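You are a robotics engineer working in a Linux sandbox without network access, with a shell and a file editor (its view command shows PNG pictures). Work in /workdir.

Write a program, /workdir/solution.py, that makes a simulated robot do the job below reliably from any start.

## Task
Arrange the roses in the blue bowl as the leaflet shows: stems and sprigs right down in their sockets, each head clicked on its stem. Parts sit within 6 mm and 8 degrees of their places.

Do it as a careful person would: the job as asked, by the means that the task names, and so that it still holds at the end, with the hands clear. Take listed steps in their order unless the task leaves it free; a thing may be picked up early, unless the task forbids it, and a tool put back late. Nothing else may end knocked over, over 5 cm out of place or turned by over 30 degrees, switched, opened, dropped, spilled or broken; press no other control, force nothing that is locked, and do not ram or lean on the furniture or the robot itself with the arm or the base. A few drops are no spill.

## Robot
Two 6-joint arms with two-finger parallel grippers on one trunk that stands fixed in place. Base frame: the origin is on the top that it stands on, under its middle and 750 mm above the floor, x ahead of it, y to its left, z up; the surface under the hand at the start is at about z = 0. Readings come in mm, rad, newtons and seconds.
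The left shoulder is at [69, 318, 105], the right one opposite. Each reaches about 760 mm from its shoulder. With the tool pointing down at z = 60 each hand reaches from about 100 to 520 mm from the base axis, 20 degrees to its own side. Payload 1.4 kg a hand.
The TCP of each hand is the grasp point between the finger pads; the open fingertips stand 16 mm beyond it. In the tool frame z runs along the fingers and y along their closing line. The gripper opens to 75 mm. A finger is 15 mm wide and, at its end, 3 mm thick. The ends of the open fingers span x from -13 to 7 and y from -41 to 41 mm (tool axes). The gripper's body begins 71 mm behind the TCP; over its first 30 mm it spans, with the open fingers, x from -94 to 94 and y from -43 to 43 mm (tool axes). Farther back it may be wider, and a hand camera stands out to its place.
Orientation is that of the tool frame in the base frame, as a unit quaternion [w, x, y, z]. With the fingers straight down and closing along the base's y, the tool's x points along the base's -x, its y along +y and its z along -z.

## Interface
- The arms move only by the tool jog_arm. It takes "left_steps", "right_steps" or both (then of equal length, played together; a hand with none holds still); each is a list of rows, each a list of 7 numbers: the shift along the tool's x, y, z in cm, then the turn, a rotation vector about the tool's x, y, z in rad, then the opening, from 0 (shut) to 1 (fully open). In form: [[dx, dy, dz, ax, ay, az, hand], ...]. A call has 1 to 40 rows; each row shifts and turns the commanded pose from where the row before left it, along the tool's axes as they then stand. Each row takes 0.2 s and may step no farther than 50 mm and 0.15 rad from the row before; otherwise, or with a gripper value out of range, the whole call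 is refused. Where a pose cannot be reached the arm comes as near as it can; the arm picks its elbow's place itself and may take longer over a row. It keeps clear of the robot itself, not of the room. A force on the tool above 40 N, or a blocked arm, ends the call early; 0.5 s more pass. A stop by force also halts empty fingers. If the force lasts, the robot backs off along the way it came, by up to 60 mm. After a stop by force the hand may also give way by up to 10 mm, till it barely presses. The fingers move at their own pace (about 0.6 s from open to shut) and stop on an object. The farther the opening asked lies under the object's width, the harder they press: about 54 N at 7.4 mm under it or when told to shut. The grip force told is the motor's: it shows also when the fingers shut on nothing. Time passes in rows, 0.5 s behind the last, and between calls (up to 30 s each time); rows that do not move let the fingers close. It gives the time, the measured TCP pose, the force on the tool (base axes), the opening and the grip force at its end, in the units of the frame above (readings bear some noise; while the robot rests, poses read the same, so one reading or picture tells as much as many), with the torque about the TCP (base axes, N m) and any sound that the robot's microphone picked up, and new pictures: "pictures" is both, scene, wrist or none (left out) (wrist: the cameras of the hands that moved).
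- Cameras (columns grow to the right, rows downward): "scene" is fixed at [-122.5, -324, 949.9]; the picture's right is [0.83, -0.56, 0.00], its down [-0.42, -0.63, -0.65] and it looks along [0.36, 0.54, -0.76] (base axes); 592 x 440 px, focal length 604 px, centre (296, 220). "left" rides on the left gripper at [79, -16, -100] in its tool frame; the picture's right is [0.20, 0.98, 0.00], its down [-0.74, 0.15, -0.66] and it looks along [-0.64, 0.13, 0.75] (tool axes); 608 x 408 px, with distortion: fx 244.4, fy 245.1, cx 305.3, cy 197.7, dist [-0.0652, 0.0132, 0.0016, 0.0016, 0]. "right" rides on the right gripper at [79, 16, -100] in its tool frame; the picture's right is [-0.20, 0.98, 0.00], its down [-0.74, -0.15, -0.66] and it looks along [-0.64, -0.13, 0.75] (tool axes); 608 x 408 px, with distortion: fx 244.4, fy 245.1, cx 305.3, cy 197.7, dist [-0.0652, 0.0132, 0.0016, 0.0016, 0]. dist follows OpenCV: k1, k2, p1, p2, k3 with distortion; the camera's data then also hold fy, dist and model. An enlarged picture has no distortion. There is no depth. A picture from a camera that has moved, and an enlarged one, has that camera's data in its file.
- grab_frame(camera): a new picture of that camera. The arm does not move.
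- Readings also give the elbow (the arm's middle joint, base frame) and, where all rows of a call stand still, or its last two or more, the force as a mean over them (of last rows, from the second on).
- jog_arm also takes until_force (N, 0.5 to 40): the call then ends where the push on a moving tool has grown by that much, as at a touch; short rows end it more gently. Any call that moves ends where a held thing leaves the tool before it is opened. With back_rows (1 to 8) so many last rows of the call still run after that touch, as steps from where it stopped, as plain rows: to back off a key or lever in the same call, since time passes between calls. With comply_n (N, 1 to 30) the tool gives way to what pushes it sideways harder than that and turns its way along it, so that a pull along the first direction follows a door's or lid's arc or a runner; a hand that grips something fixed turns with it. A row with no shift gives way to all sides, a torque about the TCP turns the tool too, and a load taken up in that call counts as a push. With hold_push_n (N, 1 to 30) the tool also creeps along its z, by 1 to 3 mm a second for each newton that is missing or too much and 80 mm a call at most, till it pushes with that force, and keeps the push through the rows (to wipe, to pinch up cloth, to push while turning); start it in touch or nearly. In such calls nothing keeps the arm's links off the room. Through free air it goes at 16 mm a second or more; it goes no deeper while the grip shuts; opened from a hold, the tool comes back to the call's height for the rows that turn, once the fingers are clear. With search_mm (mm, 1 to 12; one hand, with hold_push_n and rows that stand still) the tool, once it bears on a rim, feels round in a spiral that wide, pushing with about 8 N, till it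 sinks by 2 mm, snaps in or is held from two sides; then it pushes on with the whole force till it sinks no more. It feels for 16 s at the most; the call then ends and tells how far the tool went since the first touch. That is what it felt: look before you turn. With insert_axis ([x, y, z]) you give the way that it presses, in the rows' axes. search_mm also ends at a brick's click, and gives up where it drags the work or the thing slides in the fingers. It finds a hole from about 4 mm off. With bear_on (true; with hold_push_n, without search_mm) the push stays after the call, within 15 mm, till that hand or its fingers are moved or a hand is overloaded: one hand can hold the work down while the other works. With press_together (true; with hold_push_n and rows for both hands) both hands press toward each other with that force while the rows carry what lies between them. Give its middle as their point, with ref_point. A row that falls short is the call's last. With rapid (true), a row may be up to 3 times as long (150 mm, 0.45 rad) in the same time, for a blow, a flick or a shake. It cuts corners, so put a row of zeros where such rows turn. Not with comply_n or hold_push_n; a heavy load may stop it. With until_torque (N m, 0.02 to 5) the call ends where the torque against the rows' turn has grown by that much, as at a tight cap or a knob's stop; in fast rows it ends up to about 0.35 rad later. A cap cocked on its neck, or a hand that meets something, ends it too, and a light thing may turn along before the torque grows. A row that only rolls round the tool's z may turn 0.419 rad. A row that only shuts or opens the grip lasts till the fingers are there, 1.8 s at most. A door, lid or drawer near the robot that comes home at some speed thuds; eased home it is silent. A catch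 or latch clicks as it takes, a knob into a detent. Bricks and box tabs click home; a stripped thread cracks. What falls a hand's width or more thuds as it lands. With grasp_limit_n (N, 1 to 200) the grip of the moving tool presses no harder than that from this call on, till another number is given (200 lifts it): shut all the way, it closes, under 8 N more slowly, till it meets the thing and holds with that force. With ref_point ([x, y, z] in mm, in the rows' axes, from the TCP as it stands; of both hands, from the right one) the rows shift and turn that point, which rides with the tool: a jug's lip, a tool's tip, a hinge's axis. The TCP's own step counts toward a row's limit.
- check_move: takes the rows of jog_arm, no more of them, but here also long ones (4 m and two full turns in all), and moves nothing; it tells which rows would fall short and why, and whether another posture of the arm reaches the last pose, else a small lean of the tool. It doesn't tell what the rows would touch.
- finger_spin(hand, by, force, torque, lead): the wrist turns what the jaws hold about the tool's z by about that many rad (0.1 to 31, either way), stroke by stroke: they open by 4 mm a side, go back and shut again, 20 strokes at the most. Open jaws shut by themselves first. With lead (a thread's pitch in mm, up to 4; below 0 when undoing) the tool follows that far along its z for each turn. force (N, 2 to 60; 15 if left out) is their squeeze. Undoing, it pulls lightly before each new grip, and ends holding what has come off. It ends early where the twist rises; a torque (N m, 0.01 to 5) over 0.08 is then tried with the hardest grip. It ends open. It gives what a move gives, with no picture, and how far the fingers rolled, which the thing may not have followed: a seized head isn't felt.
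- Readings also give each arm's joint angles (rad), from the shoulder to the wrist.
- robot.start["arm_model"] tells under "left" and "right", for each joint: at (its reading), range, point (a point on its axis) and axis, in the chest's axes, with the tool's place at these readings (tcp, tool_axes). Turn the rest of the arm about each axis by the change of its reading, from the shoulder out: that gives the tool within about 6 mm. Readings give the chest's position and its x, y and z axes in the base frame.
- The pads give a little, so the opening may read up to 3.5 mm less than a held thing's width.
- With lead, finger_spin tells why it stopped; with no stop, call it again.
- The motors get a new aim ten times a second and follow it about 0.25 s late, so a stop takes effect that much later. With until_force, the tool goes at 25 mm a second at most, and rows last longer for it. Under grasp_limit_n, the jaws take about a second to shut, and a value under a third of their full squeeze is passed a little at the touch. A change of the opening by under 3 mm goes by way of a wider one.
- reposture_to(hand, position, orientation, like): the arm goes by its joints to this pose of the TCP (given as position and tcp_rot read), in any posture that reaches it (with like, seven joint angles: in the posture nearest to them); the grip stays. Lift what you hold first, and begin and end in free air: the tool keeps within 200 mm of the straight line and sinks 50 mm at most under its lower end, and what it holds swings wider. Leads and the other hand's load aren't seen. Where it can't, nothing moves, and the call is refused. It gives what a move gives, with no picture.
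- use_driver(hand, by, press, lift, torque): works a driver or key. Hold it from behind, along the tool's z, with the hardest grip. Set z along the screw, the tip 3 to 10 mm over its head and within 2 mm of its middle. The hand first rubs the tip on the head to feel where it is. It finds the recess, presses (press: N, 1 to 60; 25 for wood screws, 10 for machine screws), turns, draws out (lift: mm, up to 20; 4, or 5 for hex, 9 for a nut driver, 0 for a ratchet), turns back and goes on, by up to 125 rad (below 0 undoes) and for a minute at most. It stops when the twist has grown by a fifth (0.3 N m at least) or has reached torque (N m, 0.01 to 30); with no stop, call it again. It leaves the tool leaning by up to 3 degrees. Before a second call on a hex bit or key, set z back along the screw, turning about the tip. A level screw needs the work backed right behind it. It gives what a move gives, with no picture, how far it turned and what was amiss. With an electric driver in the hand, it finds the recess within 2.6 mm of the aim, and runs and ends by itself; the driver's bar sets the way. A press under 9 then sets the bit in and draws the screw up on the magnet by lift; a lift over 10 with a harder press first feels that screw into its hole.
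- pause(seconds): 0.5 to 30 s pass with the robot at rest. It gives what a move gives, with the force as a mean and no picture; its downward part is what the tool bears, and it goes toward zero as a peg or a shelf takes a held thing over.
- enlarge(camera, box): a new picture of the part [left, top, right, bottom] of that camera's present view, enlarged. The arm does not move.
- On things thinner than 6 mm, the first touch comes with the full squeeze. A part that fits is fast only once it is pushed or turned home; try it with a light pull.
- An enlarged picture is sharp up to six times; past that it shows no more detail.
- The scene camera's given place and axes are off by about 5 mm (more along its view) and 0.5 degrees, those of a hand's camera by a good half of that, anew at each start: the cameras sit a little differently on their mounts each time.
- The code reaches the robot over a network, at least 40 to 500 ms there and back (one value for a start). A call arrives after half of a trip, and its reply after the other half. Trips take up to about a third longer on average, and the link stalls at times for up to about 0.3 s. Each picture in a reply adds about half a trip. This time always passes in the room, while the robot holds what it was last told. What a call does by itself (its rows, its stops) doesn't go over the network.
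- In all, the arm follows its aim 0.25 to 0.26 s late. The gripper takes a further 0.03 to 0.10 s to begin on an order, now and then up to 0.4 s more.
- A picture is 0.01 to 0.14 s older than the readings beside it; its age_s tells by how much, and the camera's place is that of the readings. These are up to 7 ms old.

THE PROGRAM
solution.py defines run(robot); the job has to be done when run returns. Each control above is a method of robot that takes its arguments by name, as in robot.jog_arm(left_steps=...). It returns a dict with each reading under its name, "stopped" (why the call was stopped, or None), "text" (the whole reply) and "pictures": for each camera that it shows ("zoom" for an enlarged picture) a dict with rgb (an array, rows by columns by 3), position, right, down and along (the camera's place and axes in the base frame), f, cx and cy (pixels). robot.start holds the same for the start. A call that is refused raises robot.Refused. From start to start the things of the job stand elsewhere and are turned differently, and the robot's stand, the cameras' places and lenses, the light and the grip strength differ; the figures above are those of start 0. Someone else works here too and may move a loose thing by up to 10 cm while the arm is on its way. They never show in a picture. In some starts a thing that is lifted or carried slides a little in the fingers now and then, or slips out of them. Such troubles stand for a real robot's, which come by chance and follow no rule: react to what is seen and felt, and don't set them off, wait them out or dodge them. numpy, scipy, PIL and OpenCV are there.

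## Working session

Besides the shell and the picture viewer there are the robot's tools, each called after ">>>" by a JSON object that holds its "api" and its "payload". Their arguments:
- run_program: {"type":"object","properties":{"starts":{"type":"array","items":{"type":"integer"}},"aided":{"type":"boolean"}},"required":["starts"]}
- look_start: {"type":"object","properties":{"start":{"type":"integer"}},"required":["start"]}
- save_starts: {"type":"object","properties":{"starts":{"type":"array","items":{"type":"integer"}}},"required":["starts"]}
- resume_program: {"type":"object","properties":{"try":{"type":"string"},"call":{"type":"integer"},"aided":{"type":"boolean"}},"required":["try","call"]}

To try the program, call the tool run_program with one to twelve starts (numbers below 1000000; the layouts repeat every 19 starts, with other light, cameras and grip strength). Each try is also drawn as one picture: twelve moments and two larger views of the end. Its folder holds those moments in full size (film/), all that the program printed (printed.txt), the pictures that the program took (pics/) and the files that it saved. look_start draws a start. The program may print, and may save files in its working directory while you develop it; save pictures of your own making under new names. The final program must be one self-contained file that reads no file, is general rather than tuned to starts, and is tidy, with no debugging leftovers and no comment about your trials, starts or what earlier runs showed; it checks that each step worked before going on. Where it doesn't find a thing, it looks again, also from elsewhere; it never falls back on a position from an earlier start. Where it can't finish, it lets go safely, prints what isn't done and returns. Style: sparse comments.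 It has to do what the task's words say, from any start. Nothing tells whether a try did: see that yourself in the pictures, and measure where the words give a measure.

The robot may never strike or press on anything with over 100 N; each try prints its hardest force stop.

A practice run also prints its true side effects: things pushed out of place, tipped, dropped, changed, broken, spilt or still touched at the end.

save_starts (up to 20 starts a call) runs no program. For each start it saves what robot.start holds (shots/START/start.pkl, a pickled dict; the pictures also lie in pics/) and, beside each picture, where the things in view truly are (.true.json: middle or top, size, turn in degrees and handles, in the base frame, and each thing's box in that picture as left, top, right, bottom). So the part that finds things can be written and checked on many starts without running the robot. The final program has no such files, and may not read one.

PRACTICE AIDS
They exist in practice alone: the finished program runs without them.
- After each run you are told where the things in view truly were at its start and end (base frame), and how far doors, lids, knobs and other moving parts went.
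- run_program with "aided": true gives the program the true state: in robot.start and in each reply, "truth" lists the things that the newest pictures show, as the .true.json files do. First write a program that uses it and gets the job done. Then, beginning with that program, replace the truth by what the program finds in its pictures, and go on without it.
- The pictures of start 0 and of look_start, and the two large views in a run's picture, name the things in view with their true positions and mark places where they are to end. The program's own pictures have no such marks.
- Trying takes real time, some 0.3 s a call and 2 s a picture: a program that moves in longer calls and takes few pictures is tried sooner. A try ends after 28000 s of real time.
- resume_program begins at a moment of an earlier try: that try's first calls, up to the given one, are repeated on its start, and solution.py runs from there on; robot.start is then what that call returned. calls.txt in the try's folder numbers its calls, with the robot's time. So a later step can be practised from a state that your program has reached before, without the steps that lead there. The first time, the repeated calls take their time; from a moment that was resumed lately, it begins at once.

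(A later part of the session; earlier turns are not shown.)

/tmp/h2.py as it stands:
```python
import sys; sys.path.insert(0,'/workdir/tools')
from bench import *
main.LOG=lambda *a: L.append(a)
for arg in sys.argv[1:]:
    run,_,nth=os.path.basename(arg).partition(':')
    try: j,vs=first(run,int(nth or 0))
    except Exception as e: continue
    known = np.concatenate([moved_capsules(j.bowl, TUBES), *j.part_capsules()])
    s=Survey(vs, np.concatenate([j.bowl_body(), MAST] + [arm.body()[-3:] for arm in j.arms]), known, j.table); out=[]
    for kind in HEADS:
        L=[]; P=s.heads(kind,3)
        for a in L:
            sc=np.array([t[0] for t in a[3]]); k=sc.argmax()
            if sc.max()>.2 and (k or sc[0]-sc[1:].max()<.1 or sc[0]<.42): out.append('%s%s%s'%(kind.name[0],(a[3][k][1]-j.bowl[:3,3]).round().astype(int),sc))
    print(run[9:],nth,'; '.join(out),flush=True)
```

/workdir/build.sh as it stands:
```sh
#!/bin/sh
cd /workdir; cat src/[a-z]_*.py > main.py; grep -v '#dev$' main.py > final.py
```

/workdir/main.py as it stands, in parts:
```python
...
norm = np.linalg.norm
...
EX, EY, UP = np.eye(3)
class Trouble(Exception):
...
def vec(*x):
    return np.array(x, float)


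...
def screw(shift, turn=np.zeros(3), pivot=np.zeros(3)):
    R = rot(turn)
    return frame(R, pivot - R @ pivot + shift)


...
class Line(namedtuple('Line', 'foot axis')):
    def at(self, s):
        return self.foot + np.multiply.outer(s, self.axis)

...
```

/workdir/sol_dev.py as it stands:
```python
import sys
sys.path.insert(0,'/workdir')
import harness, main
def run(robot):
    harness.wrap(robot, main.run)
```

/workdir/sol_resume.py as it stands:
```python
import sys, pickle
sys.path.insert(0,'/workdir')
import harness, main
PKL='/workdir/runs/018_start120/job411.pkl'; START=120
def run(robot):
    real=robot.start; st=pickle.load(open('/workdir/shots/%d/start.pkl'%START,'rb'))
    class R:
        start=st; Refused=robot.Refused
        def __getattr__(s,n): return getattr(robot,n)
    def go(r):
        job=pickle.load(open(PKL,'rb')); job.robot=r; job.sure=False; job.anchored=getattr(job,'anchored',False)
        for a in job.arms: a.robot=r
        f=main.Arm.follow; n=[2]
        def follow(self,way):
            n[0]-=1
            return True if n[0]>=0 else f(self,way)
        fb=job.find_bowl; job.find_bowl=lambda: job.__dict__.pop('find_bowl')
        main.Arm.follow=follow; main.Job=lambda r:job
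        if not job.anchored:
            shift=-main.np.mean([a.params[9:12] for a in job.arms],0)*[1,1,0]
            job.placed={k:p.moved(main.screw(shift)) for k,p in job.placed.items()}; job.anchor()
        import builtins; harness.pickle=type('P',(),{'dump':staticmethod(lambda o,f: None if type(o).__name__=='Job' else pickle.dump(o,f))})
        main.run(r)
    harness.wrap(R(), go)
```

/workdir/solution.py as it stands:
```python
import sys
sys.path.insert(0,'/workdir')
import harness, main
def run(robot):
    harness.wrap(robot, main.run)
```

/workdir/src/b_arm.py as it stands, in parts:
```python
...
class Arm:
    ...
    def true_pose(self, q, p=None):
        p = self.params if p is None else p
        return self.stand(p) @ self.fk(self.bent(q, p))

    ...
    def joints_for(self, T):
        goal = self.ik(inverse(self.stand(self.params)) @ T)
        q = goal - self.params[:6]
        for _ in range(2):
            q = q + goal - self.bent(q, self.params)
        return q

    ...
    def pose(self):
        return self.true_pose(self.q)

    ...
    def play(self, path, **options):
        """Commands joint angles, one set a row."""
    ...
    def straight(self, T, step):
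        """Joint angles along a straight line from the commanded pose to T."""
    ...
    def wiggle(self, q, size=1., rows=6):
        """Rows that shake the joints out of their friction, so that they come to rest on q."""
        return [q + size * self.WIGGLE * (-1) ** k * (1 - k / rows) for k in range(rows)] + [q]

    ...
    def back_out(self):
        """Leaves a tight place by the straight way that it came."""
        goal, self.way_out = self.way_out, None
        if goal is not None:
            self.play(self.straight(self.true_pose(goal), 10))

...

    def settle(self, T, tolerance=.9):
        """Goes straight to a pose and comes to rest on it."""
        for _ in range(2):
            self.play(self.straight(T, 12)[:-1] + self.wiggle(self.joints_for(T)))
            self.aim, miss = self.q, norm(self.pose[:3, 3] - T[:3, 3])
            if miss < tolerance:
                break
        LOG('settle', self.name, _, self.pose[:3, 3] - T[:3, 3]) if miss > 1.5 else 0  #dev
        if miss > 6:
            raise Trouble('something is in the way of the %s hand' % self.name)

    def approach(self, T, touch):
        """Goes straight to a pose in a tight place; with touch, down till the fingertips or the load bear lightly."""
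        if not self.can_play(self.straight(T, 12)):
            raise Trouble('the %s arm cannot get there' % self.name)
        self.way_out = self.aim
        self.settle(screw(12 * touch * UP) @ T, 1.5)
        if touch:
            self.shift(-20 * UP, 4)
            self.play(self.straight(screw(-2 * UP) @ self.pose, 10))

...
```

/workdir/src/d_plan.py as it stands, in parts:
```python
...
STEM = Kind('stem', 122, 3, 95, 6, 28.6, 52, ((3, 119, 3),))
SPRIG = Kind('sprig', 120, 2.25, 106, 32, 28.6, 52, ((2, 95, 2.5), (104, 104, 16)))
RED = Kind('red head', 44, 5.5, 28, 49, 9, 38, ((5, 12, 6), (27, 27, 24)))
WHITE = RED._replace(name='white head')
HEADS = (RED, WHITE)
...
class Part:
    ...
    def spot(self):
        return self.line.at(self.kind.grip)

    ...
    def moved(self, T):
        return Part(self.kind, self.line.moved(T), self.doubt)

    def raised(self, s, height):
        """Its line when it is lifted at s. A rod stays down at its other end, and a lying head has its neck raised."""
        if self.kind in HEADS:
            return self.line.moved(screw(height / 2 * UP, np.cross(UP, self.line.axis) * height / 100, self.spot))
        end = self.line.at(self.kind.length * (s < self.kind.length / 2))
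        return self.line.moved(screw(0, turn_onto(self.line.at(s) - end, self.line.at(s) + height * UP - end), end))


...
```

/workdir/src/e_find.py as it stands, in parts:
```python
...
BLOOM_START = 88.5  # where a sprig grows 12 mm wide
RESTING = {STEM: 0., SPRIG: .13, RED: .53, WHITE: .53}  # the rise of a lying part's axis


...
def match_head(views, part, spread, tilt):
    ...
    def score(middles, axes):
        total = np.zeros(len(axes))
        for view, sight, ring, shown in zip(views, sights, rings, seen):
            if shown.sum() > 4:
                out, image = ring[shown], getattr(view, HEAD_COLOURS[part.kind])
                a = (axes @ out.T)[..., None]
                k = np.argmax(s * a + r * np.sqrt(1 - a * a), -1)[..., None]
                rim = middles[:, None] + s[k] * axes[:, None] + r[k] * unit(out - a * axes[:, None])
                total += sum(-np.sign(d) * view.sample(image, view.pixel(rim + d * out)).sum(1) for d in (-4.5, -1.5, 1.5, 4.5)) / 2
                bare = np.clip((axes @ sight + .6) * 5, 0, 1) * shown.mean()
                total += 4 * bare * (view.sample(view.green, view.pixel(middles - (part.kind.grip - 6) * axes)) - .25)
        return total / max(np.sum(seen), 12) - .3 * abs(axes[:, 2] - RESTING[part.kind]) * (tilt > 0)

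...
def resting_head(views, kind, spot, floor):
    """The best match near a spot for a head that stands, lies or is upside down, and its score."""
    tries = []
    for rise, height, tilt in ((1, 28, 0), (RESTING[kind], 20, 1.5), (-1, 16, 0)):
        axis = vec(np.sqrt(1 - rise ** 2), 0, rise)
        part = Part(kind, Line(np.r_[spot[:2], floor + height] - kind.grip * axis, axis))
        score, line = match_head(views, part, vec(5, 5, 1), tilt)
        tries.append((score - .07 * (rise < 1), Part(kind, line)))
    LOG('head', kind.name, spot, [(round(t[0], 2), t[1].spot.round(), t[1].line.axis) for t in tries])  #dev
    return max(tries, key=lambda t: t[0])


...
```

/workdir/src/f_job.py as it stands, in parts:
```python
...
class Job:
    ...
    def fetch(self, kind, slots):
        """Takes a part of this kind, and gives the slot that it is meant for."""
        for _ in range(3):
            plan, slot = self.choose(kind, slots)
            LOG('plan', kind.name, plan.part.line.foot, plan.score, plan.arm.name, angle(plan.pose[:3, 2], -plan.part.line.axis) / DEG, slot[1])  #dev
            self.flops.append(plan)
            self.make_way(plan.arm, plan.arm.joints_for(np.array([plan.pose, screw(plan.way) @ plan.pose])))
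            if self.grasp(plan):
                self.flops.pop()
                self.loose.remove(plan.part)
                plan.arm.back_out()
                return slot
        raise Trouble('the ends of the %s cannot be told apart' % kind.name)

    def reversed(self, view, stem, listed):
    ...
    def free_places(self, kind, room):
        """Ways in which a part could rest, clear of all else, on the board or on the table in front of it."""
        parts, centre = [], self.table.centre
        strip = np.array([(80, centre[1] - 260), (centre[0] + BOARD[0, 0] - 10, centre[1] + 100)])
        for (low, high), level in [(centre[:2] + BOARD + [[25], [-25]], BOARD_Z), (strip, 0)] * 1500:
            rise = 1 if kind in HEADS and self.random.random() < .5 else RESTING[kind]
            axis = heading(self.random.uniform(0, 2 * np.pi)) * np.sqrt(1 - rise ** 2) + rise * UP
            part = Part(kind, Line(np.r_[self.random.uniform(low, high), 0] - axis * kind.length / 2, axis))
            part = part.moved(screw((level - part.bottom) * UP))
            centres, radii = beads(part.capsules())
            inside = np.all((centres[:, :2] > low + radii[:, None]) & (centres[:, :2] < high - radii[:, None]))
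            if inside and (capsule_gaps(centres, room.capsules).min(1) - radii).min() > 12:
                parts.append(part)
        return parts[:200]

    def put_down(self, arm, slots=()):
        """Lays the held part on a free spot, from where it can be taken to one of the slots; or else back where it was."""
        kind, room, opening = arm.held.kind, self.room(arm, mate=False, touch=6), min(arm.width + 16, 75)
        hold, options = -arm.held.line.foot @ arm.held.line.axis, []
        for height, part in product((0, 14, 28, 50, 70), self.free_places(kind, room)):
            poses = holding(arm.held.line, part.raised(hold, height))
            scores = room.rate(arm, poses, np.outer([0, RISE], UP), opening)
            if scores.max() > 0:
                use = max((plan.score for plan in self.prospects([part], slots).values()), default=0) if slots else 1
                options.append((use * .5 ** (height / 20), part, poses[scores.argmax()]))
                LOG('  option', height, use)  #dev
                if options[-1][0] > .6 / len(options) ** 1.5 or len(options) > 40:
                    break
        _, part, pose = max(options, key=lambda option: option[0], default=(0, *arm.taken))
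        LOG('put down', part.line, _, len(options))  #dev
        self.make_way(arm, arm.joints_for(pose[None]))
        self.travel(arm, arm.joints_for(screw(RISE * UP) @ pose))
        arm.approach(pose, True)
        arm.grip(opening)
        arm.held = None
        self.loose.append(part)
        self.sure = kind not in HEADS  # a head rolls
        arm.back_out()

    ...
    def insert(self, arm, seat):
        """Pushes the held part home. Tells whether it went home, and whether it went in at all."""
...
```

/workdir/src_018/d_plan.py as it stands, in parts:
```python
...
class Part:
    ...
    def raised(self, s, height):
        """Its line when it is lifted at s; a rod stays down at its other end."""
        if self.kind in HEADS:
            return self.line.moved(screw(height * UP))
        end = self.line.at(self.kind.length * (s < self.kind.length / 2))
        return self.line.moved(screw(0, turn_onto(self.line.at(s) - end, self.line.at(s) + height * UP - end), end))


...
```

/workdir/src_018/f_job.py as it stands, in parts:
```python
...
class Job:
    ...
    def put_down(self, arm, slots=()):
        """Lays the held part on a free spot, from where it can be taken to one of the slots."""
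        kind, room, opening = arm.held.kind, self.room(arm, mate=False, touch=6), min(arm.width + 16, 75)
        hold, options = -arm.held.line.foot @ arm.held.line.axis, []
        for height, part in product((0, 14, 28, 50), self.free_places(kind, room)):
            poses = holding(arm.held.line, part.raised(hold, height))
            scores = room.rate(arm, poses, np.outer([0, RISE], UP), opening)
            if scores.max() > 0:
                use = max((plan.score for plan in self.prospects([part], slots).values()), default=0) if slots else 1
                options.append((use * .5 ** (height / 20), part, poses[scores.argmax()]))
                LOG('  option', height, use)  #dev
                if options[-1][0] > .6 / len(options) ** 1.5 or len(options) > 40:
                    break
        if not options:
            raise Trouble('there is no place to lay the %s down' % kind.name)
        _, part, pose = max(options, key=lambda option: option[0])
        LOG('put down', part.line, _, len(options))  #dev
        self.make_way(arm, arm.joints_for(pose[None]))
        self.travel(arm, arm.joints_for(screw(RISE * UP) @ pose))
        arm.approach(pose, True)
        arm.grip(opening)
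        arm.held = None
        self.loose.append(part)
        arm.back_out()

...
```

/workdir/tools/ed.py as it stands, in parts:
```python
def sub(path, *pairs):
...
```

```bash
cd /workdir && cat > /tmp/e5.py <<'EOF'
import sys; sys.path.insert(0,'/workdir/tools')
from ed import sub
sub('src/e_find.py',
'''RESTING = {STEM: 0., SPRIG: .13, RED: .53, WHITE: .53}  # the rise of a lying part's axis
''','''RESTING = {STEM: 0., SPRIG: .13}  # the rise of a lying rod's axis
HEAD_RESTS = {1.: 28, .53: 20, -.27: 22, -1.: 16}  # the ways in which a head rests: the rise of its axis, the height of its bloom
''',
'''- .3 * abs(axes[:, 2] - RESTING[part.kind]) * (tilt > 0)''','''- .4 * abs(axes[:, 2] - part.line.axis[2])''',
'''    """The best match near a spot for a head that stands, lies or is upside down, and its score."""
    tries = []
    for rise, height, tilt in ((1, 28, 0), (RESTING[kind], 20, 1.5), (-1, 16, 0)):
''','''    """The best match near a spot for a head that rests on the floor in any way, and its score."""
    tries = []
    for rise, height in HEAD_RESTS.items():
''','vec(5, 5, 1), tilt)','vec(5, 5, 1), 1.5 * (abs(rise) < 1))',
"[(round(t[0], 2), t[1].spot.round(), t[1].line.axis) for t in tries])","np.array([t[0] for t in tries]))")
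sub('src/d_plan.py',
('''        """Its line when it is lifted at s. A rod''','''        end = self.line.at(self.kind.length * (s'''),'''        """Its line when it is lifted at s; a rod stays down at its other end."""
        if self.kind in HEADS:
            return self.line.moved(screw(height / 2 * UP))
''')
sub('src/f_job.py',
'product((0, 14, 28, 50, 70), self.free','product((0, 14, 28, 50), self.free',
'rise = 1 if kind in HEADS and self.random.random() < .5 else RESTING[kind]','rise = self.random.choice(list(HEAD_RESTS)[:3]) if kind in HEADS else RESTING[kind]',
'''            arm.back_out()
        if self.carrier:
''','''            arm.back_out()
            arm.rest()
        if self.carrier:
''')
sub('src/b_arm.py',
('''    def settle(self, T, tolerance=.9):''','''    def approach('''),'''    def rest(self):
        """In free air, takes the place where the arm comes to rest as the one that was commanded."""
        self.play(self.wiggle(self.aim))
        LOG('rest', self.name, self.pose[:3, 3] - self.true_pose(self.aim)[:3, 3]) if norm(self.pose[:3, 3] - self.true_pose(self.aim)[:3, 3]) > 5 else 0  #dev
        self.aim = self.q

    def settle(self, T, tolerance=.9):
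        """Goes straight to a pose and comes to rest on it."""
        goal, lag = self.joints_for(T), 0
        for _ in range(2):
            self.play(self.straight(T, 12)[:-1] + self.wiggle(goal))
            self.aim, lag, miss = self.q, lag + goal - self.q, norm(self.pose[:3, 3] - T[:3, 3])
            LOG('settle', self.name, _, self.pose[:3, 3] - T[:3, 3]) if miss > (6, 1.5)[_] else 0  #dev
            if not tolerance < miss < 16:
                break
        if miss > 7:
            self.aim = self.q + lag
            raise Trouble('something is in the way of the %s hand' % self.name)

''')
EOF
python3 /tmp/e5.py && ./build.sh && sed -i 's/sc=np.array(\[t\[0\] for t in a\[3\]\])/sc=a[3]/; s/(a\[3\]\[k\]\[1\]-j.bowl/(a[2]-j.bowl/' /tmp/h2.py && (python3 /tmp/h2.py runs/018_start1{00,02,11,13} 018_start120:{2,3,10,11} 024_start120:{0,3,4} > /tmp/o1.txt 2>&1 & python3 /tmp/h2.py runs/017_start{99,95,103} runs/015_start{61,65,48} 024_start120:{5,6,7,10} > /tmp/o2.txt 2>&1; wait); cat /tmp/o1.txt /tmp/o2.txt | sed 's/r\[ *-\?[0-9]* 2[4-7][0-9] *0\]\[[^]]*\];\? \?//' | cut -c1-220
```

```text
100  w[185  20   0][0.45 0.35 0.26 0.22]; w[-223   68    0][0.15 0.23 0.21 0.13]
102  w[189  20   0][0.38 0.26 0.22 0.16]
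111  w[-214  140    0][0.34 0.35 0.27 0.27]; w[-295 -211    0][0.19 0.32 0.15 0.07]
113  w[187  17   0][0.39 0.26 0.24 0.17]; w[-218   68    0][0.16 0.24 0.17 0.23]
120 2 r[-181 -229    0][0.44 0.39 0.49 0.67]; w[185  20   0][0.37 0.25 0.22 0.19]
120 3 r[-181 -229    0][0.49 0.43 0.54 0.73]; w[188  20   0][0.39 0.25 0.23 0.18]
120 10 r[-199 -232    0][0.4  0.48 0.52 0.64]; w[-133 -139    0][0.33 0.49 0.34 0.25]
120 11 r[-199 -232    0][0.49 0.5  0.5  0.66]; w[-139 -244    0][0.31 0.48 0.28 0.2 ]; w[-229 -256    0][0.25 0.21 0.19 0.08]
120 0 r[-191 -235    0][0.55 0.41 0.39 0.78]; w[187  20   0][0.35 0.21 0.2  0.17]; w[-191  -64    0][0.19 0.21 0.17 0.11]
120 3 r[-143 -175    0][0.35 0.37 0.61 0.21]; w[184  20   0][0.35 0.23 0.19 0.16]; w[-221 -259    0][0.19 0.22 0.15 0.07]; w[-254 -226    0][0.21 0.11 0.15 0.09]
120 4 r[-143 -175    0][0.36 0.36 0.62 0.24]; w[184  20   0][0.31 0.24 0.29 0.2 ]
99  r[-131 -145    0][0.38 0.55 0.41 0.25]; 
95  w[-217  143    0][0.31 0.33 0.3  0.23]
103  w[183  17   0][0.39 0.25 0.22 0.15]; w[-219   65    0][0.19 0.37 0.24 0.15]; w[-255  -13    0][0.23 0.28 0.2  0.18]
61  r[-130 -145    0][0.39 0.56 0.42 0.26]; 
65  w[-217   71    0][0.21 0.21 0.13 0.13]; w[-217  146    0][0.34 0.41 0.34 0.35]
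48  w[191  20   0][0.35 0.24 0.2  0.13]; w[-226   53    0][0.19 0.23 0.24 0.1 ]; w[-253  -13    0][0.18 0.26 0.2  0.15]
120 5 r[-185 -199    0][0.55 0.43 0.44 0.73]; w[187  17   0][0.34 0.29 0.24 0.21]; w[-224 -253    0][0.22 0.2  0.15 0.11]
120 6 r[-176 -220    0][0.51 0.4  0.43 0.77]; w[181  20   0][0.38 0.24 0.27 0.22]; w[-254 -238    0][0.24 0.12 0.07 0.04]
120 7 r[-131 -190    0][0.51 0.41 0.43 0.73]; w[184  20   0][0.37 0.26 0.27 0.21]
120 10 r[-127 -190    0][0.5  0.38 0.4  0.7 ]; w[-160 -148    0][0.33 0.62 0.46 0.23]
```

```bash
cd /workdir && cp sol_resume.py solution.py
```

```text
(no output)
```

>>> {"api": "resume_program", "payload": {"try": "018_start120", "call": 411}}

```text
start 120: the program ran to its end; ended at 1441 s after 426 calls; force stops 0; side effects: none; picture: runs/025_start120/film.png
truly, at the start (base frame, mm): rose stem middle [192.0, 411.0, 69.0], turned -90.0 degrees; rose stem middle [244.0, 411.0, 69.0], turned -90.0 degrees; green sprig middle [447.0, 342.0, 68.0], turned -90.0 degrees; rose stem middle [296.0, 411.0, 69.0], turned -90.0 degrees; rose stem middle [348.0, 411.0, 69.0], turned -90.0 degrees; green sprig middle [375.0, 352.0, 68.0], turned -86.0 degrees; rose stem middle [400.0, 411.0, 69.0], turned -90.0 degrees; rose stem middle [452.0, 411.0, 69.0], turned -90.0 degrees; green sprig middle [372.0, 176.0, 68.0], turned -90.0 degrees; red rose head middle [71.0, 89.0, 22.0], turned -87.0 degrees; white rose head middle [280.0, 104.0, 30.0], turned -50.0 degrees; red rose head middle [446.0, 104.0, 30.0], turned -10.0 degrees; white rose head middle [363.0, 104.0, 30.0], turned 30.0 degrees; red rose head middle [446.0, 187.0, 30.0], turned 70.0 degrees; white rose head middle [446.0, 270.0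, 30.0], turned 110.0 degrees; red cloth napkin middle [255.0, 608.0, 20.0], its own corners [[293.0, 595.0, 1.0], [289.0, 493.0, 1.0], [317.0, 550.0, 24.0], [251.0, 714.0, 1.0]], 20% lying open
truly, at the end (base frame, mm): rose stem middle [297.0, 204.0, 120.0], turned 170.0 degrees; rose stem middle [207.0, 257.0, 120.0], turned -154.0 degrees; green sprig middle [330.0, 256.0, 120.0], turned -45.0 degrees; rose stem middle [297.0, 308.0, 120.0], turned -50.0 degrees; rose stem middle [292.0, 256.0, 128.0], turned -132.0 degrees; green sprig middle [235.0, 310.0, 120.0], turned -55.0 degrees; rose stem middle [255.0, 278.0, 128.0], turned -106.0 degrees; rose stem middle [255.0, 234.0, 128.0], turned -166.0 degrees; green sprig middle [236.0, 202.0, 120.0], turned -171.0 degrees; red rose head middle [246.0, 293.0, 199.0], turned 121.0 degrees; white rose head middle [168.0, 258.0, 182.0], turned 36.0 degrees; red rose head middle [310.0, 256.0, 199.0], turned -63.0 degrees; white rose head middle [316.0, 170.0, 182.0], turned 2.0 degrees; red rose head middle [246.0, 219.0, 199.0], turned 0.0 degrees; white rose head middle [316.0, 343.0, 182.0], turned 175.0 degrees; red cloth napkin middle [255.0, 608.0, 20.0], its own corners [[293.0, 595.0, 1.0], [289.0, 493.0, 1.0], [317.0, 550.0, 24.0], [251.0, 714.0, 1.0]], 20% lying open
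```

```bash
cd /workdir && cp sol_dev.py solution.py; R=$(ls -d runs/*_start120 | tail -1); grep -vE "stands|route|head white|head red|  sight|option|bowl \[|fix|push|align" $R/out.txt | sed 's/; whi.*//' | cut -c1-150 | head -70
```

```text
[0 0s cpu1] anchor [24.91  2.89  0.  ] [274.28 259.38  85.  ] [array([ 6.69,  3.76, -2.8 ]), array([-6.87, -3.75,  1.39])]
[73 759s cpu36] stock 5 red [91 14 43][ 0.  0. -1.]; red [454 192   9]
[73 759s cpu38] plan red head [453.92 191.76   9.44] 0.60 left 44.00 2
[76 790s cpu38] sight 0.98 [-3.31 -4.53  0.  ]
[79 796s cpu38] settle left 1 [-0.91 -0.76 -1.79]
[80 797s cpu38] grip 46.30
[81 799s cpu39] stage 2 left 17.26 3.86
[97 821s cpu40] seated red head 2
[97 821s cpu40] plan red head [91.46 14.2  42.67] 0.00 left 142.00 1
[100 828s cpu40] sight 0.83 [-0.83 -2.21  0.  ]
[103 834s cpu40] settle left 1 [ 0.84 -1.32  0.36]
[104 835s cpu40] grip 46.80
[105 837s cpu48] put down Line(foot=array([139.9 ,  51.55,  31.29]), axis=array([-0.72, -0.64, -0.27])) 0.00 14
[195 987s cpu79] stock 4 red [138  56  31][-0.74 -0.62 -0.27]
[195 987s cpu79] plan red head [138.22  56.14  31.06] 0.00 left 105.00 1
[200 1016s cpu80] sight 0.94 [-1.92  1.39 -0.  ]
[203 1020s cpu80] grip 47.00
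[204 1022s cpu90] put down Line(foot=array([105.64,  96.38,   9.69]), axis=array([ 0.79, -0.31,  0.53])) 0.04 21
[289 1180s cpu125] stock 4 red [104  97   7][ 0.76 -0.37  0.53]
[289 1180s cpu125] plan red head [103.78  96.81   6.53] 0.08 left 52.00 1
[292 1210s cpu127] sight 0.98 [-0.06 -0.76  0.  ]
[295 1216s cpu127] settle left 1 [-0.09 -0.65 -1.43]
[296 1217s cpu127] grip 47.00
[297 1219s cpu127] stage 1 left 12.45 3.69
[315 1249s cpu128] seated red head 1
[315 1249s cpu131] plan white head [370.3  108.53  11.29] 0.62 left 52.00 5
[318 1260s cpu132] sight 0.49 [-1.39 -1.65  0.  ]
[321 1266s cpu132] settle left 1 [-1.28 -0.05 -1.45]
[322 1267s cpu132] grip 46.10
[323 1269s cpu133] stage 5 left 18.20 3.28
[342 1294s cpu134] seated white head 5
[342 1294s cpu136] plan white head [452.44 274.73   9.08] 0.55 left 44.00 3
[345 1303s cpu136] sight 0.53 [-0.87  4.47  0.  ]
[348 1308s cpu136] grip 46.10
[349 1310s cpu137] stage 3 left 16.03 3.82
[357 1324s cpu137] settle left 1 [-0.31  1.12  1.03]
[366 1332s cpu138] seated white head 3
[366 1332s cpu138] plan white head [288.36 107.56  10.64] 0.03 right 52.00 4
[369 1339s cpu138] sight 0.55 [0.11 0.09 0.  ]
[373 1346s cpu138] grip 46.30
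[374 1348s cpu141] stage 4 right 9.75 3.48
[398 1394s cpu142] seated white head 4
```

```bash
cd /workdir && ./build.sh && cp sol_dev.py solution.py && cat solution.py && rm -rf src_025 && cp -r src src_025 && cat tools/sum.py
```

```text
import sys
sys.path.insert(0,'/workdir')
import harness, main
def run(robot):
    harness.wrap(robot, main.run)
import sys,glob,re
for d in sorted(glob.glob('/workdir/runs/%s_*'%sys.argv[1]),key=lambda d:int(d.split('start')[-1])):
    L=open(d+'/out.txt').read().split('\n')
    print(d.split('/')[-1],'seated',sum('seated' in l for l in L),'aligns',sum(' align' in l for l in L),'extra',sum(bool(re.search(r'sight [234] ',l)) for l in L),L[-2][:20])
    for l in L:
        if re.search(sys.argv[2] if len(sys.argv)>2 else 'TROUBLE|reply|Error|hand over',l): print('    ',l[:230])
```

>>> {"api": "run_program", "payload": {"starts": [310,312,315,308,313,316,305,306]}}

```text
start 310: the program ran to its end; ended at 1203 s after 686 calls; force stops 0; side effects: rose board is still touched; rose head1 is still touched; picture: runs/026_start310/film.png
truly, at the start (base frame, mm): rose stem middle [192.0, 411.0, 69.0], turned -90.0 degrees; rose stem middle [244.0, 411.0, 69.0], turned -90.0 degrees; green sprig middle [447.0, 342.0, 68.0], turned -90.0 degrees; rose stem middle [296.0, 411.0, 69.0], turned -90.0 degrees; rose stem middle [348.0, 411.0, 69.0], turned -90.0 degrees; green sprig middle [375.0, 352.0, 68.0], turned -87.0 degrees; rose stem middle [400.0, 411.0, 69.0], turned -90.0 degrees; rose stem middle [452.0, 411.0, 69.0], turned -90.0 degrees; green sprig middle [372.0, 176.0, 68.0], turned -90.0 degrees; red rose head middle [71.0, 89.0, 22.0], turned -87.0 degrees; white rose head middle [280.0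, 104.0, 30.0], turned -50.0 degrees; red rose head middle [446.0, 104.0, 30.0], turned -10.0 degrees; white rose head middle [363.0, 104.0, 30.0], turned 30.0 degrees; red rose head middle [446.0, 187.0, 30.0], turned 70.0 degrees; white rose head middle [446.0, 270.0, 30.0], turned 110.0 degrees; red cloth napkin middle [255.0, 608.0, 20.0], its own corners [[293.0, 595.0, 1.0], [289.0, 493.0, 1.0], [317.0, 550.0, 24.0], [251.0, 714.0, 1.0]], 20% lying open
truly, at the end (base frame, mm): rose stem middle [255.0, 234.0, 127.0], turned -137.0 degrees; rose stem middle [292.0, 255.0, 127.0], turned 148.0 degrees; green sprig middle [330.0, 255.0, 119.0], turned -45.0 degrees; rose stem middle [298.0, 308.0, 120.0], turned -63.0 degrees; rose stem middle [255.0, 278.0, 127.0], turned -98.0 degrees; green sprig middle [236.0, 310.0, 119.0], turned -24.0 degrees; rose stem middle [297.0, 204.0, 120.0], turned -117.0 degrees; rose stem middle [207.0, 256.0, 120.0], turned -168.0 degrees; green sprig middle [235.0, 202.0, 119.0], turned -166.0 degrees; red rose head middle [246.0, 219.0, 199.0], turned 65.0 degrees; white rose head middle [109.0, 162.0, 25.0], turned 71.0 degrees; red rose head middle [309.0, 254.0, 199.0], turned -7.0 degrees; white rose head middle [317.0, 170.0, 182.0], turned 0.0 degrees; red rose head middle [247.0, 294.0, 199.0], turned 159.0 degrees; white rose head middle [318.0, 341.0, 182.0], turned -159.0 degrees; blue rose bowl middle [267.0, 256.0, 52.0], turned -90.0 degrees
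the right arm was stopped: out of reach
the right arm was stopped: out of reach
the right arm was stopped: out of reach
the right arm was stopped: out of reach
the right arm was stopped: out of reach
the right arm was stopped: out of reach
the right arm was stopped: out of reach
the right arm was stopped: out of reach
the right arm was stopped: out of reach
the right arm was stopped: out of reach
the right arm was stopped: out of reach
the right arm was stopped: out of reach
the left arm was stopped: stopped in row 3 (left hand): the arm was blocked (forearm on the other arm); the commanded pose is now the measured one
the right arm was stopped: out of reach
the right arm was stopped: out of reach
the right arm was stopped: out of reach
the right arm was stopped: out of reach
the right arm was stopped: out of reach
the right arm was stopped: out of reach
the right arm was stopped: out of reach
the right arm was stopped: out of reach
the left arm was stopped: out of reach
the right arm was stopped: out of reach
the right arm was stopped: out of reach
the right arm was stopped: out of reach
the right arm was stopped: out of reach
the right arm was stopped: out of reach
the right arm was stopped: out of reach
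the left arm was stopped: out of reach
the right arm was stopped: out of reach
the right arm was stopped: out of reach
the right arm was stopped: out of reach
the right arm was stopped: out of reach
the right arm was stopped: out of reach
the right arm was stopped: out of reach
the right arm was stopped: out of reach
the right arm was stopped: out of reach
the right arm was stopped: out of reach
the left arm was stopped: out of reach
the right arm was stopped: out of reach
the right arm was stopped: out of reach
the left arm was stopped: out of reach
something is in the way of the right hand
something is in the way of the right hand
something is in the way of the right hand
Not done: a white head for a white socket

start 312: the program ran to its end; ended at 898 s after 565 calls; force stops 0; side effects: none; picture: runs/026_start312/film.png
truly, at the start (base frame, mm): rose stem middle [242.0, 361.0, 69.0], turned -90.0 degrees; rose stem middle [294.0, 361.0, 69.0], turned -90.0 degrees; green sprig middle [508.0, 289.0, 16.0], turned 133.0 degrees; rose stem middle [346.0, 361.0, 69.0], turned -90.0 degrees; rose stem middle [398.0, 361.0, 69.0], turned -90.0 degrees; green sprig middle [427.0, 299.0, 68.0], turned -90.0 degrees; rose stem middle [450.0, 361.0, 69.0], turned -90.0 degrees; rose stem middle [502.0, 361.0, 69.0], turned -90.0 degrees; green sprig middle [422.0, 126.0, 68.0], turned -90.0 degrees; red rose head middle [251.0, 88.0, 30.0], turned 4.0 degrees; white rose head middle [330.0, 54.0, 30.0], turned -50.0 degrees; red rose head middle [496.0, 54.0, 30.0], turned -10.0 degrees; white rose head middle [413.0, 54.0, 30.0], turned 30.0 degrees; red rose head middle [496.0, 137.0, 30.0], turned 70.0 degrees; white rose head middle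 [496.0, 220.0, 30.0], turned 110.0 degrees; red cloth napkin middle [305.0, 558.0, 20.0], its own corners [[343.0, 545.0, 1.0], [339.0, 443.0, 1.0], [367.0, 500.0, 24.0], [301.0, 664.0, 1.0]], 20% lying open
truly, at the end (base frame, mm): rose stem middle [305.0, 227.0, 128.0], turned -121.0 degrees; rose stem middle [347.0, 154.0, 120.0], turned -130.0 degrees; green sprig middle [380.0, 206.0, 120.0], turned 71.0 degrees; rose stem middle [257.0, 206.0, 120.0], turned -154.0 degrees; rose stem middle [304.0, 185.0, 128.0], turned -128.0 degrees; green sprig middle [285.0, 260.0, 120.0], turned -55.0 degrees; rose stem middle [347.0, 258.0, 120.0], turned -59.0 degrees; rose stem middle [342.0, 206.0, 128.0], turned -89.0 degrees; green sprig middle [286.0, 152.0, 120.0], turned -173.0 degrees; red rose head middle [360.0, 206.0, 199.0], turned -68.0 degrees; white rose head middle [367.0, 291.0, 182.0], turned -88.0 degrees; red rose head middle [296.0, 243.0, 199.0], turned -12.0 degrees; white rose head middle [366.0, 119.0, 182.0], turned 66.0 degrees; red rose head middle [294.0, 169.0, 199.0], turned 150.0 degrees; white rose head middle [218.0, 207.0, 182.0], turned 121.0 degrees; red cloth napkin middle [305.0, 558.0, 20.0], its own corners [[343.0, 545.0, 1.0], [339.0, 443.0, 1.0], [367.0, 500.0, 24.0], [301.0, 664.0, 1.0]], 20% lying open

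start 315: the program ran to its end; ended at 812 s after 546 calls; force stops 0; side effects: none; picture: runs/026_start315/film.png
truly, at the start (base frame, mm): rose stem middle [242.0, 361.0, 69.0], turned -90.0 degrees; rose stem middle [294.0, 361.0, 69.0], turned -90.0 degrees; green sprig middle [497.0, 295.0, 68.0], turned -90.0 degrees; rose stem middle [346.0, 361.0, 69.0], turned -90.0 degrees; rose stem middle [398.0, 361.0, 69.0], turned -90.0 degrees; green sprig middle [428.0, 300.0, 68.0], turned -90.0 degrees; rose stem middle [450.0, 361.0, 69.0], turned -90.0 degrees; rose stem middle [502.0, 361.0, 69.0], turned -90.0 degrees; green sprig middle [421.0, 127.0, 68.0], turned -90.0 degrees; red rose head middle [252.0, 101.0, 30.0], turned -84.0 degrees; white rose head middle [330.0, 54.0, 30.0], turned -50.0 degrees; red rose head middle [496.0, 54.0, 30.0], turned -10.0 degrees; white rose head middle [410.0, 70.0, 30.0], turned -104.0 degrees; red rose head middle [496.0, 137.0, 30.0], turned 70.0 degrees; white rose head middle [496.0, 220.0, 30.0], turned 110.0 degrees; red cloth napkin middle [305.0, 558.0, 20.0], its own corners [[343.0, 545.0, 1.0], [339.0, 443.0, 1.0], [367.0, 500.0, 24.0], [301.0, 664.0, 1.0]], 20% lying open
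truly, at the end (base frame, mm): rose stem middle [305.0, 228.0, 128.0], turned -126.0 degrees; rose stem middle [347.0, 258.0, 120.0], turned -44.0 degrees; green sprig middle [379.0, 206.0, 120.0], turned -60.0 degrees; rose stem middle [257.0, 205.0, 120.0], turned -137.0 degrees; rose stem middle [305.0, 184.0, 128.0], turned -131.0 degrees; green sprig middle [285.0, 152.0, 120.0], turned -165.0 degrees; rose stem middle [347.0, 154.0, 120.0], turned -146.0 degrees; rose stem middle [342.0, 206.0, 128.0], turned -91.0 degrees; green sprig middle [286.0, 260.0, 120.0], turned -79.0 degrees; red rose head middle [296.0, 169.0, 199.0], turned -81.0 degrees; white rose head middle [367.0, 120.0, 182.0], turned -117.0 degrees; red rose head middle [296.0, 244.0, 199.0], turned 13.0 degrees; white rose head middle [366.0, 292.0, 182.0], turned -165.0 degrees; red rose head middle [360.0, 206.0, 199.0], turned 129.0 degrees; white rose head middle [218.0, 205.0, 182.0], turned 138.0 degrees; red cloth napkin middle [305.0, 558.0, 20.0], its own corners [[343.0, 545.0, 1.0], [339.0, 443.0, 1.0], [367.0, 500.0, 24.0], [301.0, 664.0, 1.0]], 20% lying open
the white head shows from too few sides

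start 308: the program ran to its end; ended at 818 s after 534 calls; force stops 0; side effects: none; picture: runs/026_start308/film.png
truly, at the start (base frame, mm): rose stem middle [242.0, 411.0, 69.0], turned -90.0 degrees; rose stem middle [294.0, 411.0, 69.0], turned -90.0 degrees; green sprig middle [497.0, 342.0, 68.0], turned -90.0 degrees; rose stem middle [346.0, 411.0, 69.0], turned -90.0 degrees; rose stem middle [398.0, 411.0, 69.0], turned -90.0 degrees; green sprig middle [427.0, 349.0, 68.0], turned -90.0 degrees; rose stem middle [450.0, 411.0, 69.0], turned -90.0 degrees; rose stem middle [502.0, 411.0, 69.0], turned -90.0 degrees; green sprig middle [422.0, 176.0, 68.0], turned -90.0 degrees; red rose head middle [191.0, 109.0, 17.0], turned 78.0 degrees; white rose head middle [330.0, 104.0, 30.0], turned -50.0 degrees; red rose head middle [496.0, 104.0, 30.0], turned -10.0 degrees; white rose head middle [413.0, 104.0, 30.0], turned 30.0 degrees; red rose head middle [496.0, 187.0, 30.0], turned 70.0 degrees; white rose head middle [496.0, 270.0, 30.0], turned 110.0 degrees; red cloth napkin middle [305.0, 608.0, 20.0], its own corners [[343.0, 595.0, 1.0], [339.0, 493.0, 1.0], [367.0, 550.0, 24.0], [301.0, 714.0, 1.0]], 20% lying open
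truly, at the end (base frame, mm): rose stem middle [304.0, 235.0, 128.0], turned -97.0 degrees; rose stem middle [342.0, 256.0, 128.0], turned -105.0 degrees; green sprig middle [380.0, 256.0, 120.0], turned -45.0 degrees; rose stem middle [305.0, 278.0, 128.0], turned -35.0 degrees; green sprig middle [286.0, 202.0, 120.0], turned -153.0 degrees; rose stem middle [257.0, 255.0, 120.0], turned -109.0 degrees; rose stem middle [347.0, 204.0, 120.0], turned -144.0 degrees; green sprig middle [286.0, 310.0, 120.0], turned -65.0 degrees; red rose head middle [360.0, 256.0, 199.0], turned -105.0 degrees; white rose head middle [366.0, 342.0, 182.0], turned -66.0 degrees; red rose head middle [296.0, 294.0, 199.0], turned 18.0 degrees; white rose head middle [368.0, 171.0, 182.0], turned 6.0 degrees; red rose head middle [294.0, 219.0, 199.0], turned 151.0 degrees; white rose head middle [218.0, 254.0, 182.0], turned 53.0 degrees; red cloth napkin middle [305.0, 608.0, 20.0], its own corners [[343.0, 595.0, 1.0], [339.0, 493.0, 1.0], [367.0, 550.0, 24.0], [301.0, 714.0, 1.0]], 20% lying open; wooden cup holder middle [442.0, 671.0, 8.0], turned -90.0 degrees

start 313: the program ran to its end; ended at 953 s after 552 calls; force stops 0; side effects: none; picture: runs/026_start313/film.png
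truly, at the start (base frame, mm): rose stem middle [192.0, 361.0, 69.0], turned -90.0 degrees; rose stem middle [244.0, 361.0, 69.0], turned -90.0 degrees; green sprig middle [447.0, 292.0, 68.0], turned -90.0 degrees; rose stem middle [296.0, 361.0, 69.0], turned -90.0 degrees; rose stem middle [348.0, 361.0, 69.0], turned -90.0 degrees; green sprig middle [377.0, 299.0, 68.0], turned -90.0 degrees; rose stem middle [400.0, 361.0, 69.0], turned -90.0 degrees; rose stem middle [452.0, 361.0, 69.0], turned -90.0 degrees; green sprig middle [372.0, 126.0, 68.0], turned -90.0 degrees; red rose head middle [88.0, 125.0, 22.0], turned 144.0 degrees; white rose head middle [280.0, 54.0, 30.0], turned -50.0 degrees; red rose head middle [446.0, 54.0, 30.0], turned -10.0 degrees; white rose head middle [363.0, 54.0, 30.0], turned 30.0 degrees; red rose head middle [456.0, 124.0, 30.0], turned 98.0 degrees; white rose head middle [446.0, 220.0, 30.0], turned 110.0 degrees; red cloth napkin middle [255.0, 558.0, 20.0], its own corners [[293.0, 545.0, 1.0], [289.0, 443.0, 1.0], [317.0, 500.0, 24.0], [251.0, 664.0, 1.0]], 20% lying open
truly, at the end (base frame, mm): rose stem middle [254.0, 227.0, 128.0], turned -148.0 degrees; rose stem middle [292.0, 206.0, 128.0], turned 157.0 degrees; green sprig middle [329.0, 206.0, 120.0], turned -45.0 degrees; rose stem middle [296.0, 154.0, 120.0], turned -131.0 degrees; rose stem middle [255.0, 184.0, 128.0], turned -175.0 degrees; green sprig middle [235.0, 260.0, 120.0], turned 18.0 degrees; rose stem middle [297.0, 258.0, 120.0], turned -92.0 degrees; rose stem middle [207.0, 205.0, 120.0], turned -137.0 degrees; green sprig middle [236.0, 151.0, 120.0], turned 171.0 degrees; red rose head middle [310.0, 207.0, 199.0], turned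 150.0 degrees; white rose head middle [315.0, 119.0, 182.0], turned -104.0 degrees; red rose head middle [245.0, 243.0, 199.0], turned 11.0 degrees; white rose head middle [317.0, 291.0, 182.0], turned 16.0 degrees; red rose head middle [246.0, 168.0, 199.0], turned 10.0 degrees; white rose head middle [168.0, 204.0, 182.0], turned 89.0 degrees; red cloth napkin middle [255.0, 558.0, 20.0], its own corners [[293.0, 545.0, 1.0], [289.0, 443.0, 1.0], [317.0, 500.0, 24.0], [251.0, 664.0, 1.0]], 20% lying open
the red head shows from too few sides

start 316: the program ran to its end; ended at 785 s after 524 calls; force stops 0; side effects: none; picture: runs/026_start316/film.png
truly, at the start (base frame, mm): rose stem middle [242.0, 361.0, 69.0], turned -90.0 degrees; rose stem middle [294.0, 361.0, 69.0], turned -90.0 degrees; green sprig middle [497.0, 292.0, 68.0], turned -90.0 degrees; rose stem middle [346.0, 361.0, 69.0], turned -90.0 degrees; rose stem middle [398.0, 361.0, 69.0], turned -90.0 degrees; green sprig middle [427.0, 299.0, 68.0], turned -90.0 degrees; rose stem middle [450.0, 361.0, 69.0], turned -90.0 degrees; rose stem middle [502.0, 361.0, 69.0], turned -90.0 degrees; green sprig middle [422.0, 126.0, 68.0], turned -90.0 degrees; red rose head middle [182.0, 232.0, 22.0], turned 24.0 degrees; white rose head middle [330.0, 54.0, 30.0], turned -50.0 degrees; red rose head middle [496.0, 54.0, 30.0], turned -10.0 degrees; white rose head middle [413.0, 54.0, 30.0], turned 30.0 degrees; red rose head middle [496.0, 137.0, 30.0], turned 70.0 degrees; white rose head middle [496.0, 220.0, 30.0], turned 110.0 degrees; red cloth napkin middle [305.0, 558.0, 20.0], its own corners [[343.0, 545.0, 1.0], [339.0, 443.0, 1.0], [367.0, 500.0, 24.0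], [301.0, 664.0, 1.0]], 20% lying open
truly, at the end (base frame, mm): rose stem middle [305.0, 184.0, 128.0], turned 156.0 degrees; rose stem middle [305.0, 228.0, 128.0], turned -136.0 degrees; green sprig middle [379.0, 206.0, 120.0], turned -61.0 degrees; rose stem middle [347.0, 154.0, 120.0], turned -118.0 degrees; rose stem middle [342.0, 206.0, 128.0], turned -130.0 degrees; green sprig middle [285.0, 152.0, 120.0], turned -166.0 degrees; rose stem middle [257.0, 206.0, 120.0], turned -171.0 degrees; rose stem middle [347.0, 258.0, 120.0], turned -69.0 degrees; green sprig middle [285.0, 260.0, 120.0], turned -97.0 degrees; red rose head middle [360.0, 205.0, 199.0], turned -46.0 degrees; white rose head middle [366.0, 120.0, 183.0], turned -104.0 degrees; red rose head middle [296.0, 243.0, 199.0], turned -40.0 degrees; white rose head middle [367.0, 292.0, 182.0], turned 51.0 degrees; red rose head middle [296.0, 168.0, 199.0], turned 134.0 degrees; white rose head middle [218.0, 205.0, 182.0], turned 122.0 degrees; red cloth napkin middle [305.0, 558.0, 20.0], its own corners [[343.0, 545.0, 1.0], [339.0, 443.0, 1.0], [367.0, 500.0, 24.0], [301.0, 664.0, 1.0]], 20% lying open

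start 305: the program ran to its end; ended at 822 s after 537 calls; force stops 0; side effects: none; picture: runs/026_start305/film.png
truly, at the start (base frame, mm): rose stem middle [242.0, 411.0, 69.0], turned -90.0 degrees; rose stem middle [294.0, 411.0, 69.0], turned -90.0 degrees; green sprig middle [497.0, 342.0, 68.0], turned -90.0 degrees; rose stem middle [346.0, 411.0, 69.0], turned -90.0 degrees; rose stem middle [398.0, 411.0, 69.0], turned -90.0 degrees; green sprig middle [427.0, 349.0, 68.0], turned -90.0 degrees; rose stem middle [450.0, 411.0, 69.0], turned -90.0 degrees; rose stem middle [502.0, 411.0, 69.0], turned -90.0 degrees; green sprig middle [422.0, 176.0, 68.0], turned -90.0 degrees; red rose head middle [156.0, 151.0, 22.0], turned 162.0 degrees; white rose head middle [330.0, 104.0, 30.0], turned -50.0 degrees; red rose head middle [496.0, 104.0, 30.0], turned -10.0 degrees; white rose head middle [413.0, 104.0, 30.0], turned 30.0 degrees; red rose head middle [496.0, 187.0, 30.0], turned 70.0 degrees; white rose head middle [482.0, 285.0, 30.0], turned 11.0 degrees; red cloth napkin middle [305.0, 608.0, 20.0], its own corners [[343.0, 595.0, 1.0], [339.0, 493.0, 1.0], [367.0, 550.0, 24.0], [301.0, 714.0, 1.0]], 20% lying open
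truly, at the end (base frame, mm): rose stem middle [305.0, 234.0, 128.0], turned -135.0 degrees; rose stem middle [342.0, 256.0, 128.0], turned -108.0 degrees; green sprig middle [379.0, 256.0, 120.0], turned -60.0 degrees; rose stem middle [347.0, 204.0, 120.0], turned -117.0 degrees; rose stem middle [305.0, 278.0, 128.0], turned -98.0 degrees; green sprig middle [285.0, 310.0, 120.0], turned -55.0 degrees; rose stem middle [347.0, 308.0, 120.0], turned -62.0 degrees; rose stem middle [257.0, 257.0, 120.0], turned -44.0 degrees; green sprig middle [285.0, 202.0, 120.0], turned -173.0 degrees; red rose head middle [296.0, 219.0, 199.0], turned 151.0 degrees; white rose head middle [368.0, 341.0, 182.0], turned -86.0 degrees; red rose head middle [360.0, 257.0, 199.0], turned -5.0 degrees; white rose head middle [368.0, 171.0, 182.0], turned -11.0 degrees; red rose head middle [296.0, 294.0, 199.0], turned 144.0 degrees; white rose head middle [218.0, 257.0, 182.0], turned -71.0 degrees; red cloth napkin middle [305.0, 608.0, 20.0], its own corners [[343.0, 595.0, 1.0], [339.0, 493.0, 1.0], [367.0, 550.0, 24.0], [301.0, 714.0, 1.0]], 20% lying open

start 306: the program ran to its end; ended at 756 s after 526 calls; force stops 0; side effects: none; picture: runs/026_start306/film.png
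truly, at the start (base frame, mm): rose stem middle [242.0, 411.0, 69.0], turned -90.0 degrees; rose stem middle [294.0, 411.0, 69.0], turned -90.0 degrees; green sprig middle [497.0, 342.0, 68.0], turned -90.0 degrees; rose stem middle [346.0, 411.0, 69.0], turned -90.0 degrees; rose stem middle [398.0, 411.0, 69.0], turned -90.0 degrees; green sprig middle [427.0, 349.0, 68.0], turned -90.0 degrees; rose stem middle [450.0, 411.0, 69.0], turned -90.0 degrees; rose stem middle [502.0, 411.0, 69.0], turned -90.0 degrees; green sprig middle [422.0, 176.0, 68.0], turned -90.0 degrees; red rose head middle [134.0, 196.0, 22.0], turned -25.0 degrees; white rose head middle [330.0, 104.0, 30.0], turned -50.0 degrees; red rose head middle [497.0, 82.0, 30.0], turned -176.0 degrees; white rose head middle [413.0, 104.0, 30.0], turned 30.0 degrees; red rose head middle [496.0, 187.0, 30.0], turned 70.0 degrees; white rose head middle [496.0, 270.0, 30.0], turned 110.0 degrees; red cloth napkin middle [305.0, 608.0, 20.0], its own corners [[343.0, 595.0, 1.0], [339.0, 493.0, 1.0], [367.0, 550.0, 24.0], [301.0, 714.0, 1.0]], 20% lying open
truly, at the end (base frame, mm): rose stem middle [257.0, 256.0, 120.0], turned -42.0 degrees; rose stem middle [305.0, 234.0, 128.0], turned -120.0 degrees; green sprig middle [380.0, 256.0, 120.0], turned -45.0 degrees; rose stem middle [347.0, 308.0, 120.0], turned -59.0 degrees; rose stem middle [342.0, 256.0, 128.0], turned -59.0 degrees; green sprig middle [286.0, 202.0, 120.0], turned -173.0 degrees; rose stem middle [348.0, 204.0, 120.0], turned -143.0 degrees; rose stem middle [305.0, 278.0, 128.0], turned -99.0 degrees; green sprig middle [286.0, 310.0, 120.0], turned -96.0 degrees; red rose head middle [296.0, 219.0, 199.0], turned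 -99.0 degrees; white rose head middle [367.0, 342.0, 182.0], turned -76.0 degrees; red rose head middle [360.0, 256.0, 199.0], turned -121.0 degrees; white rose head middle [368.0, 171.0, 182.0], turned -9.0 degrees; red rose head middle [297.0, 294.0, 199.0], turned 172.0 degrees; white rose head middle [218.0, 257.0, 182.0], turned -171.0 degrees; red cloth napkin middle [305.0, 608.0, 20.0], its own corners [[343.0, 595.0, 1.0], [339.0, 493.0, 1.0], [367.0, 550.0, 24.0], [301.0, 714.0, 1.0]], 20% lying open
```

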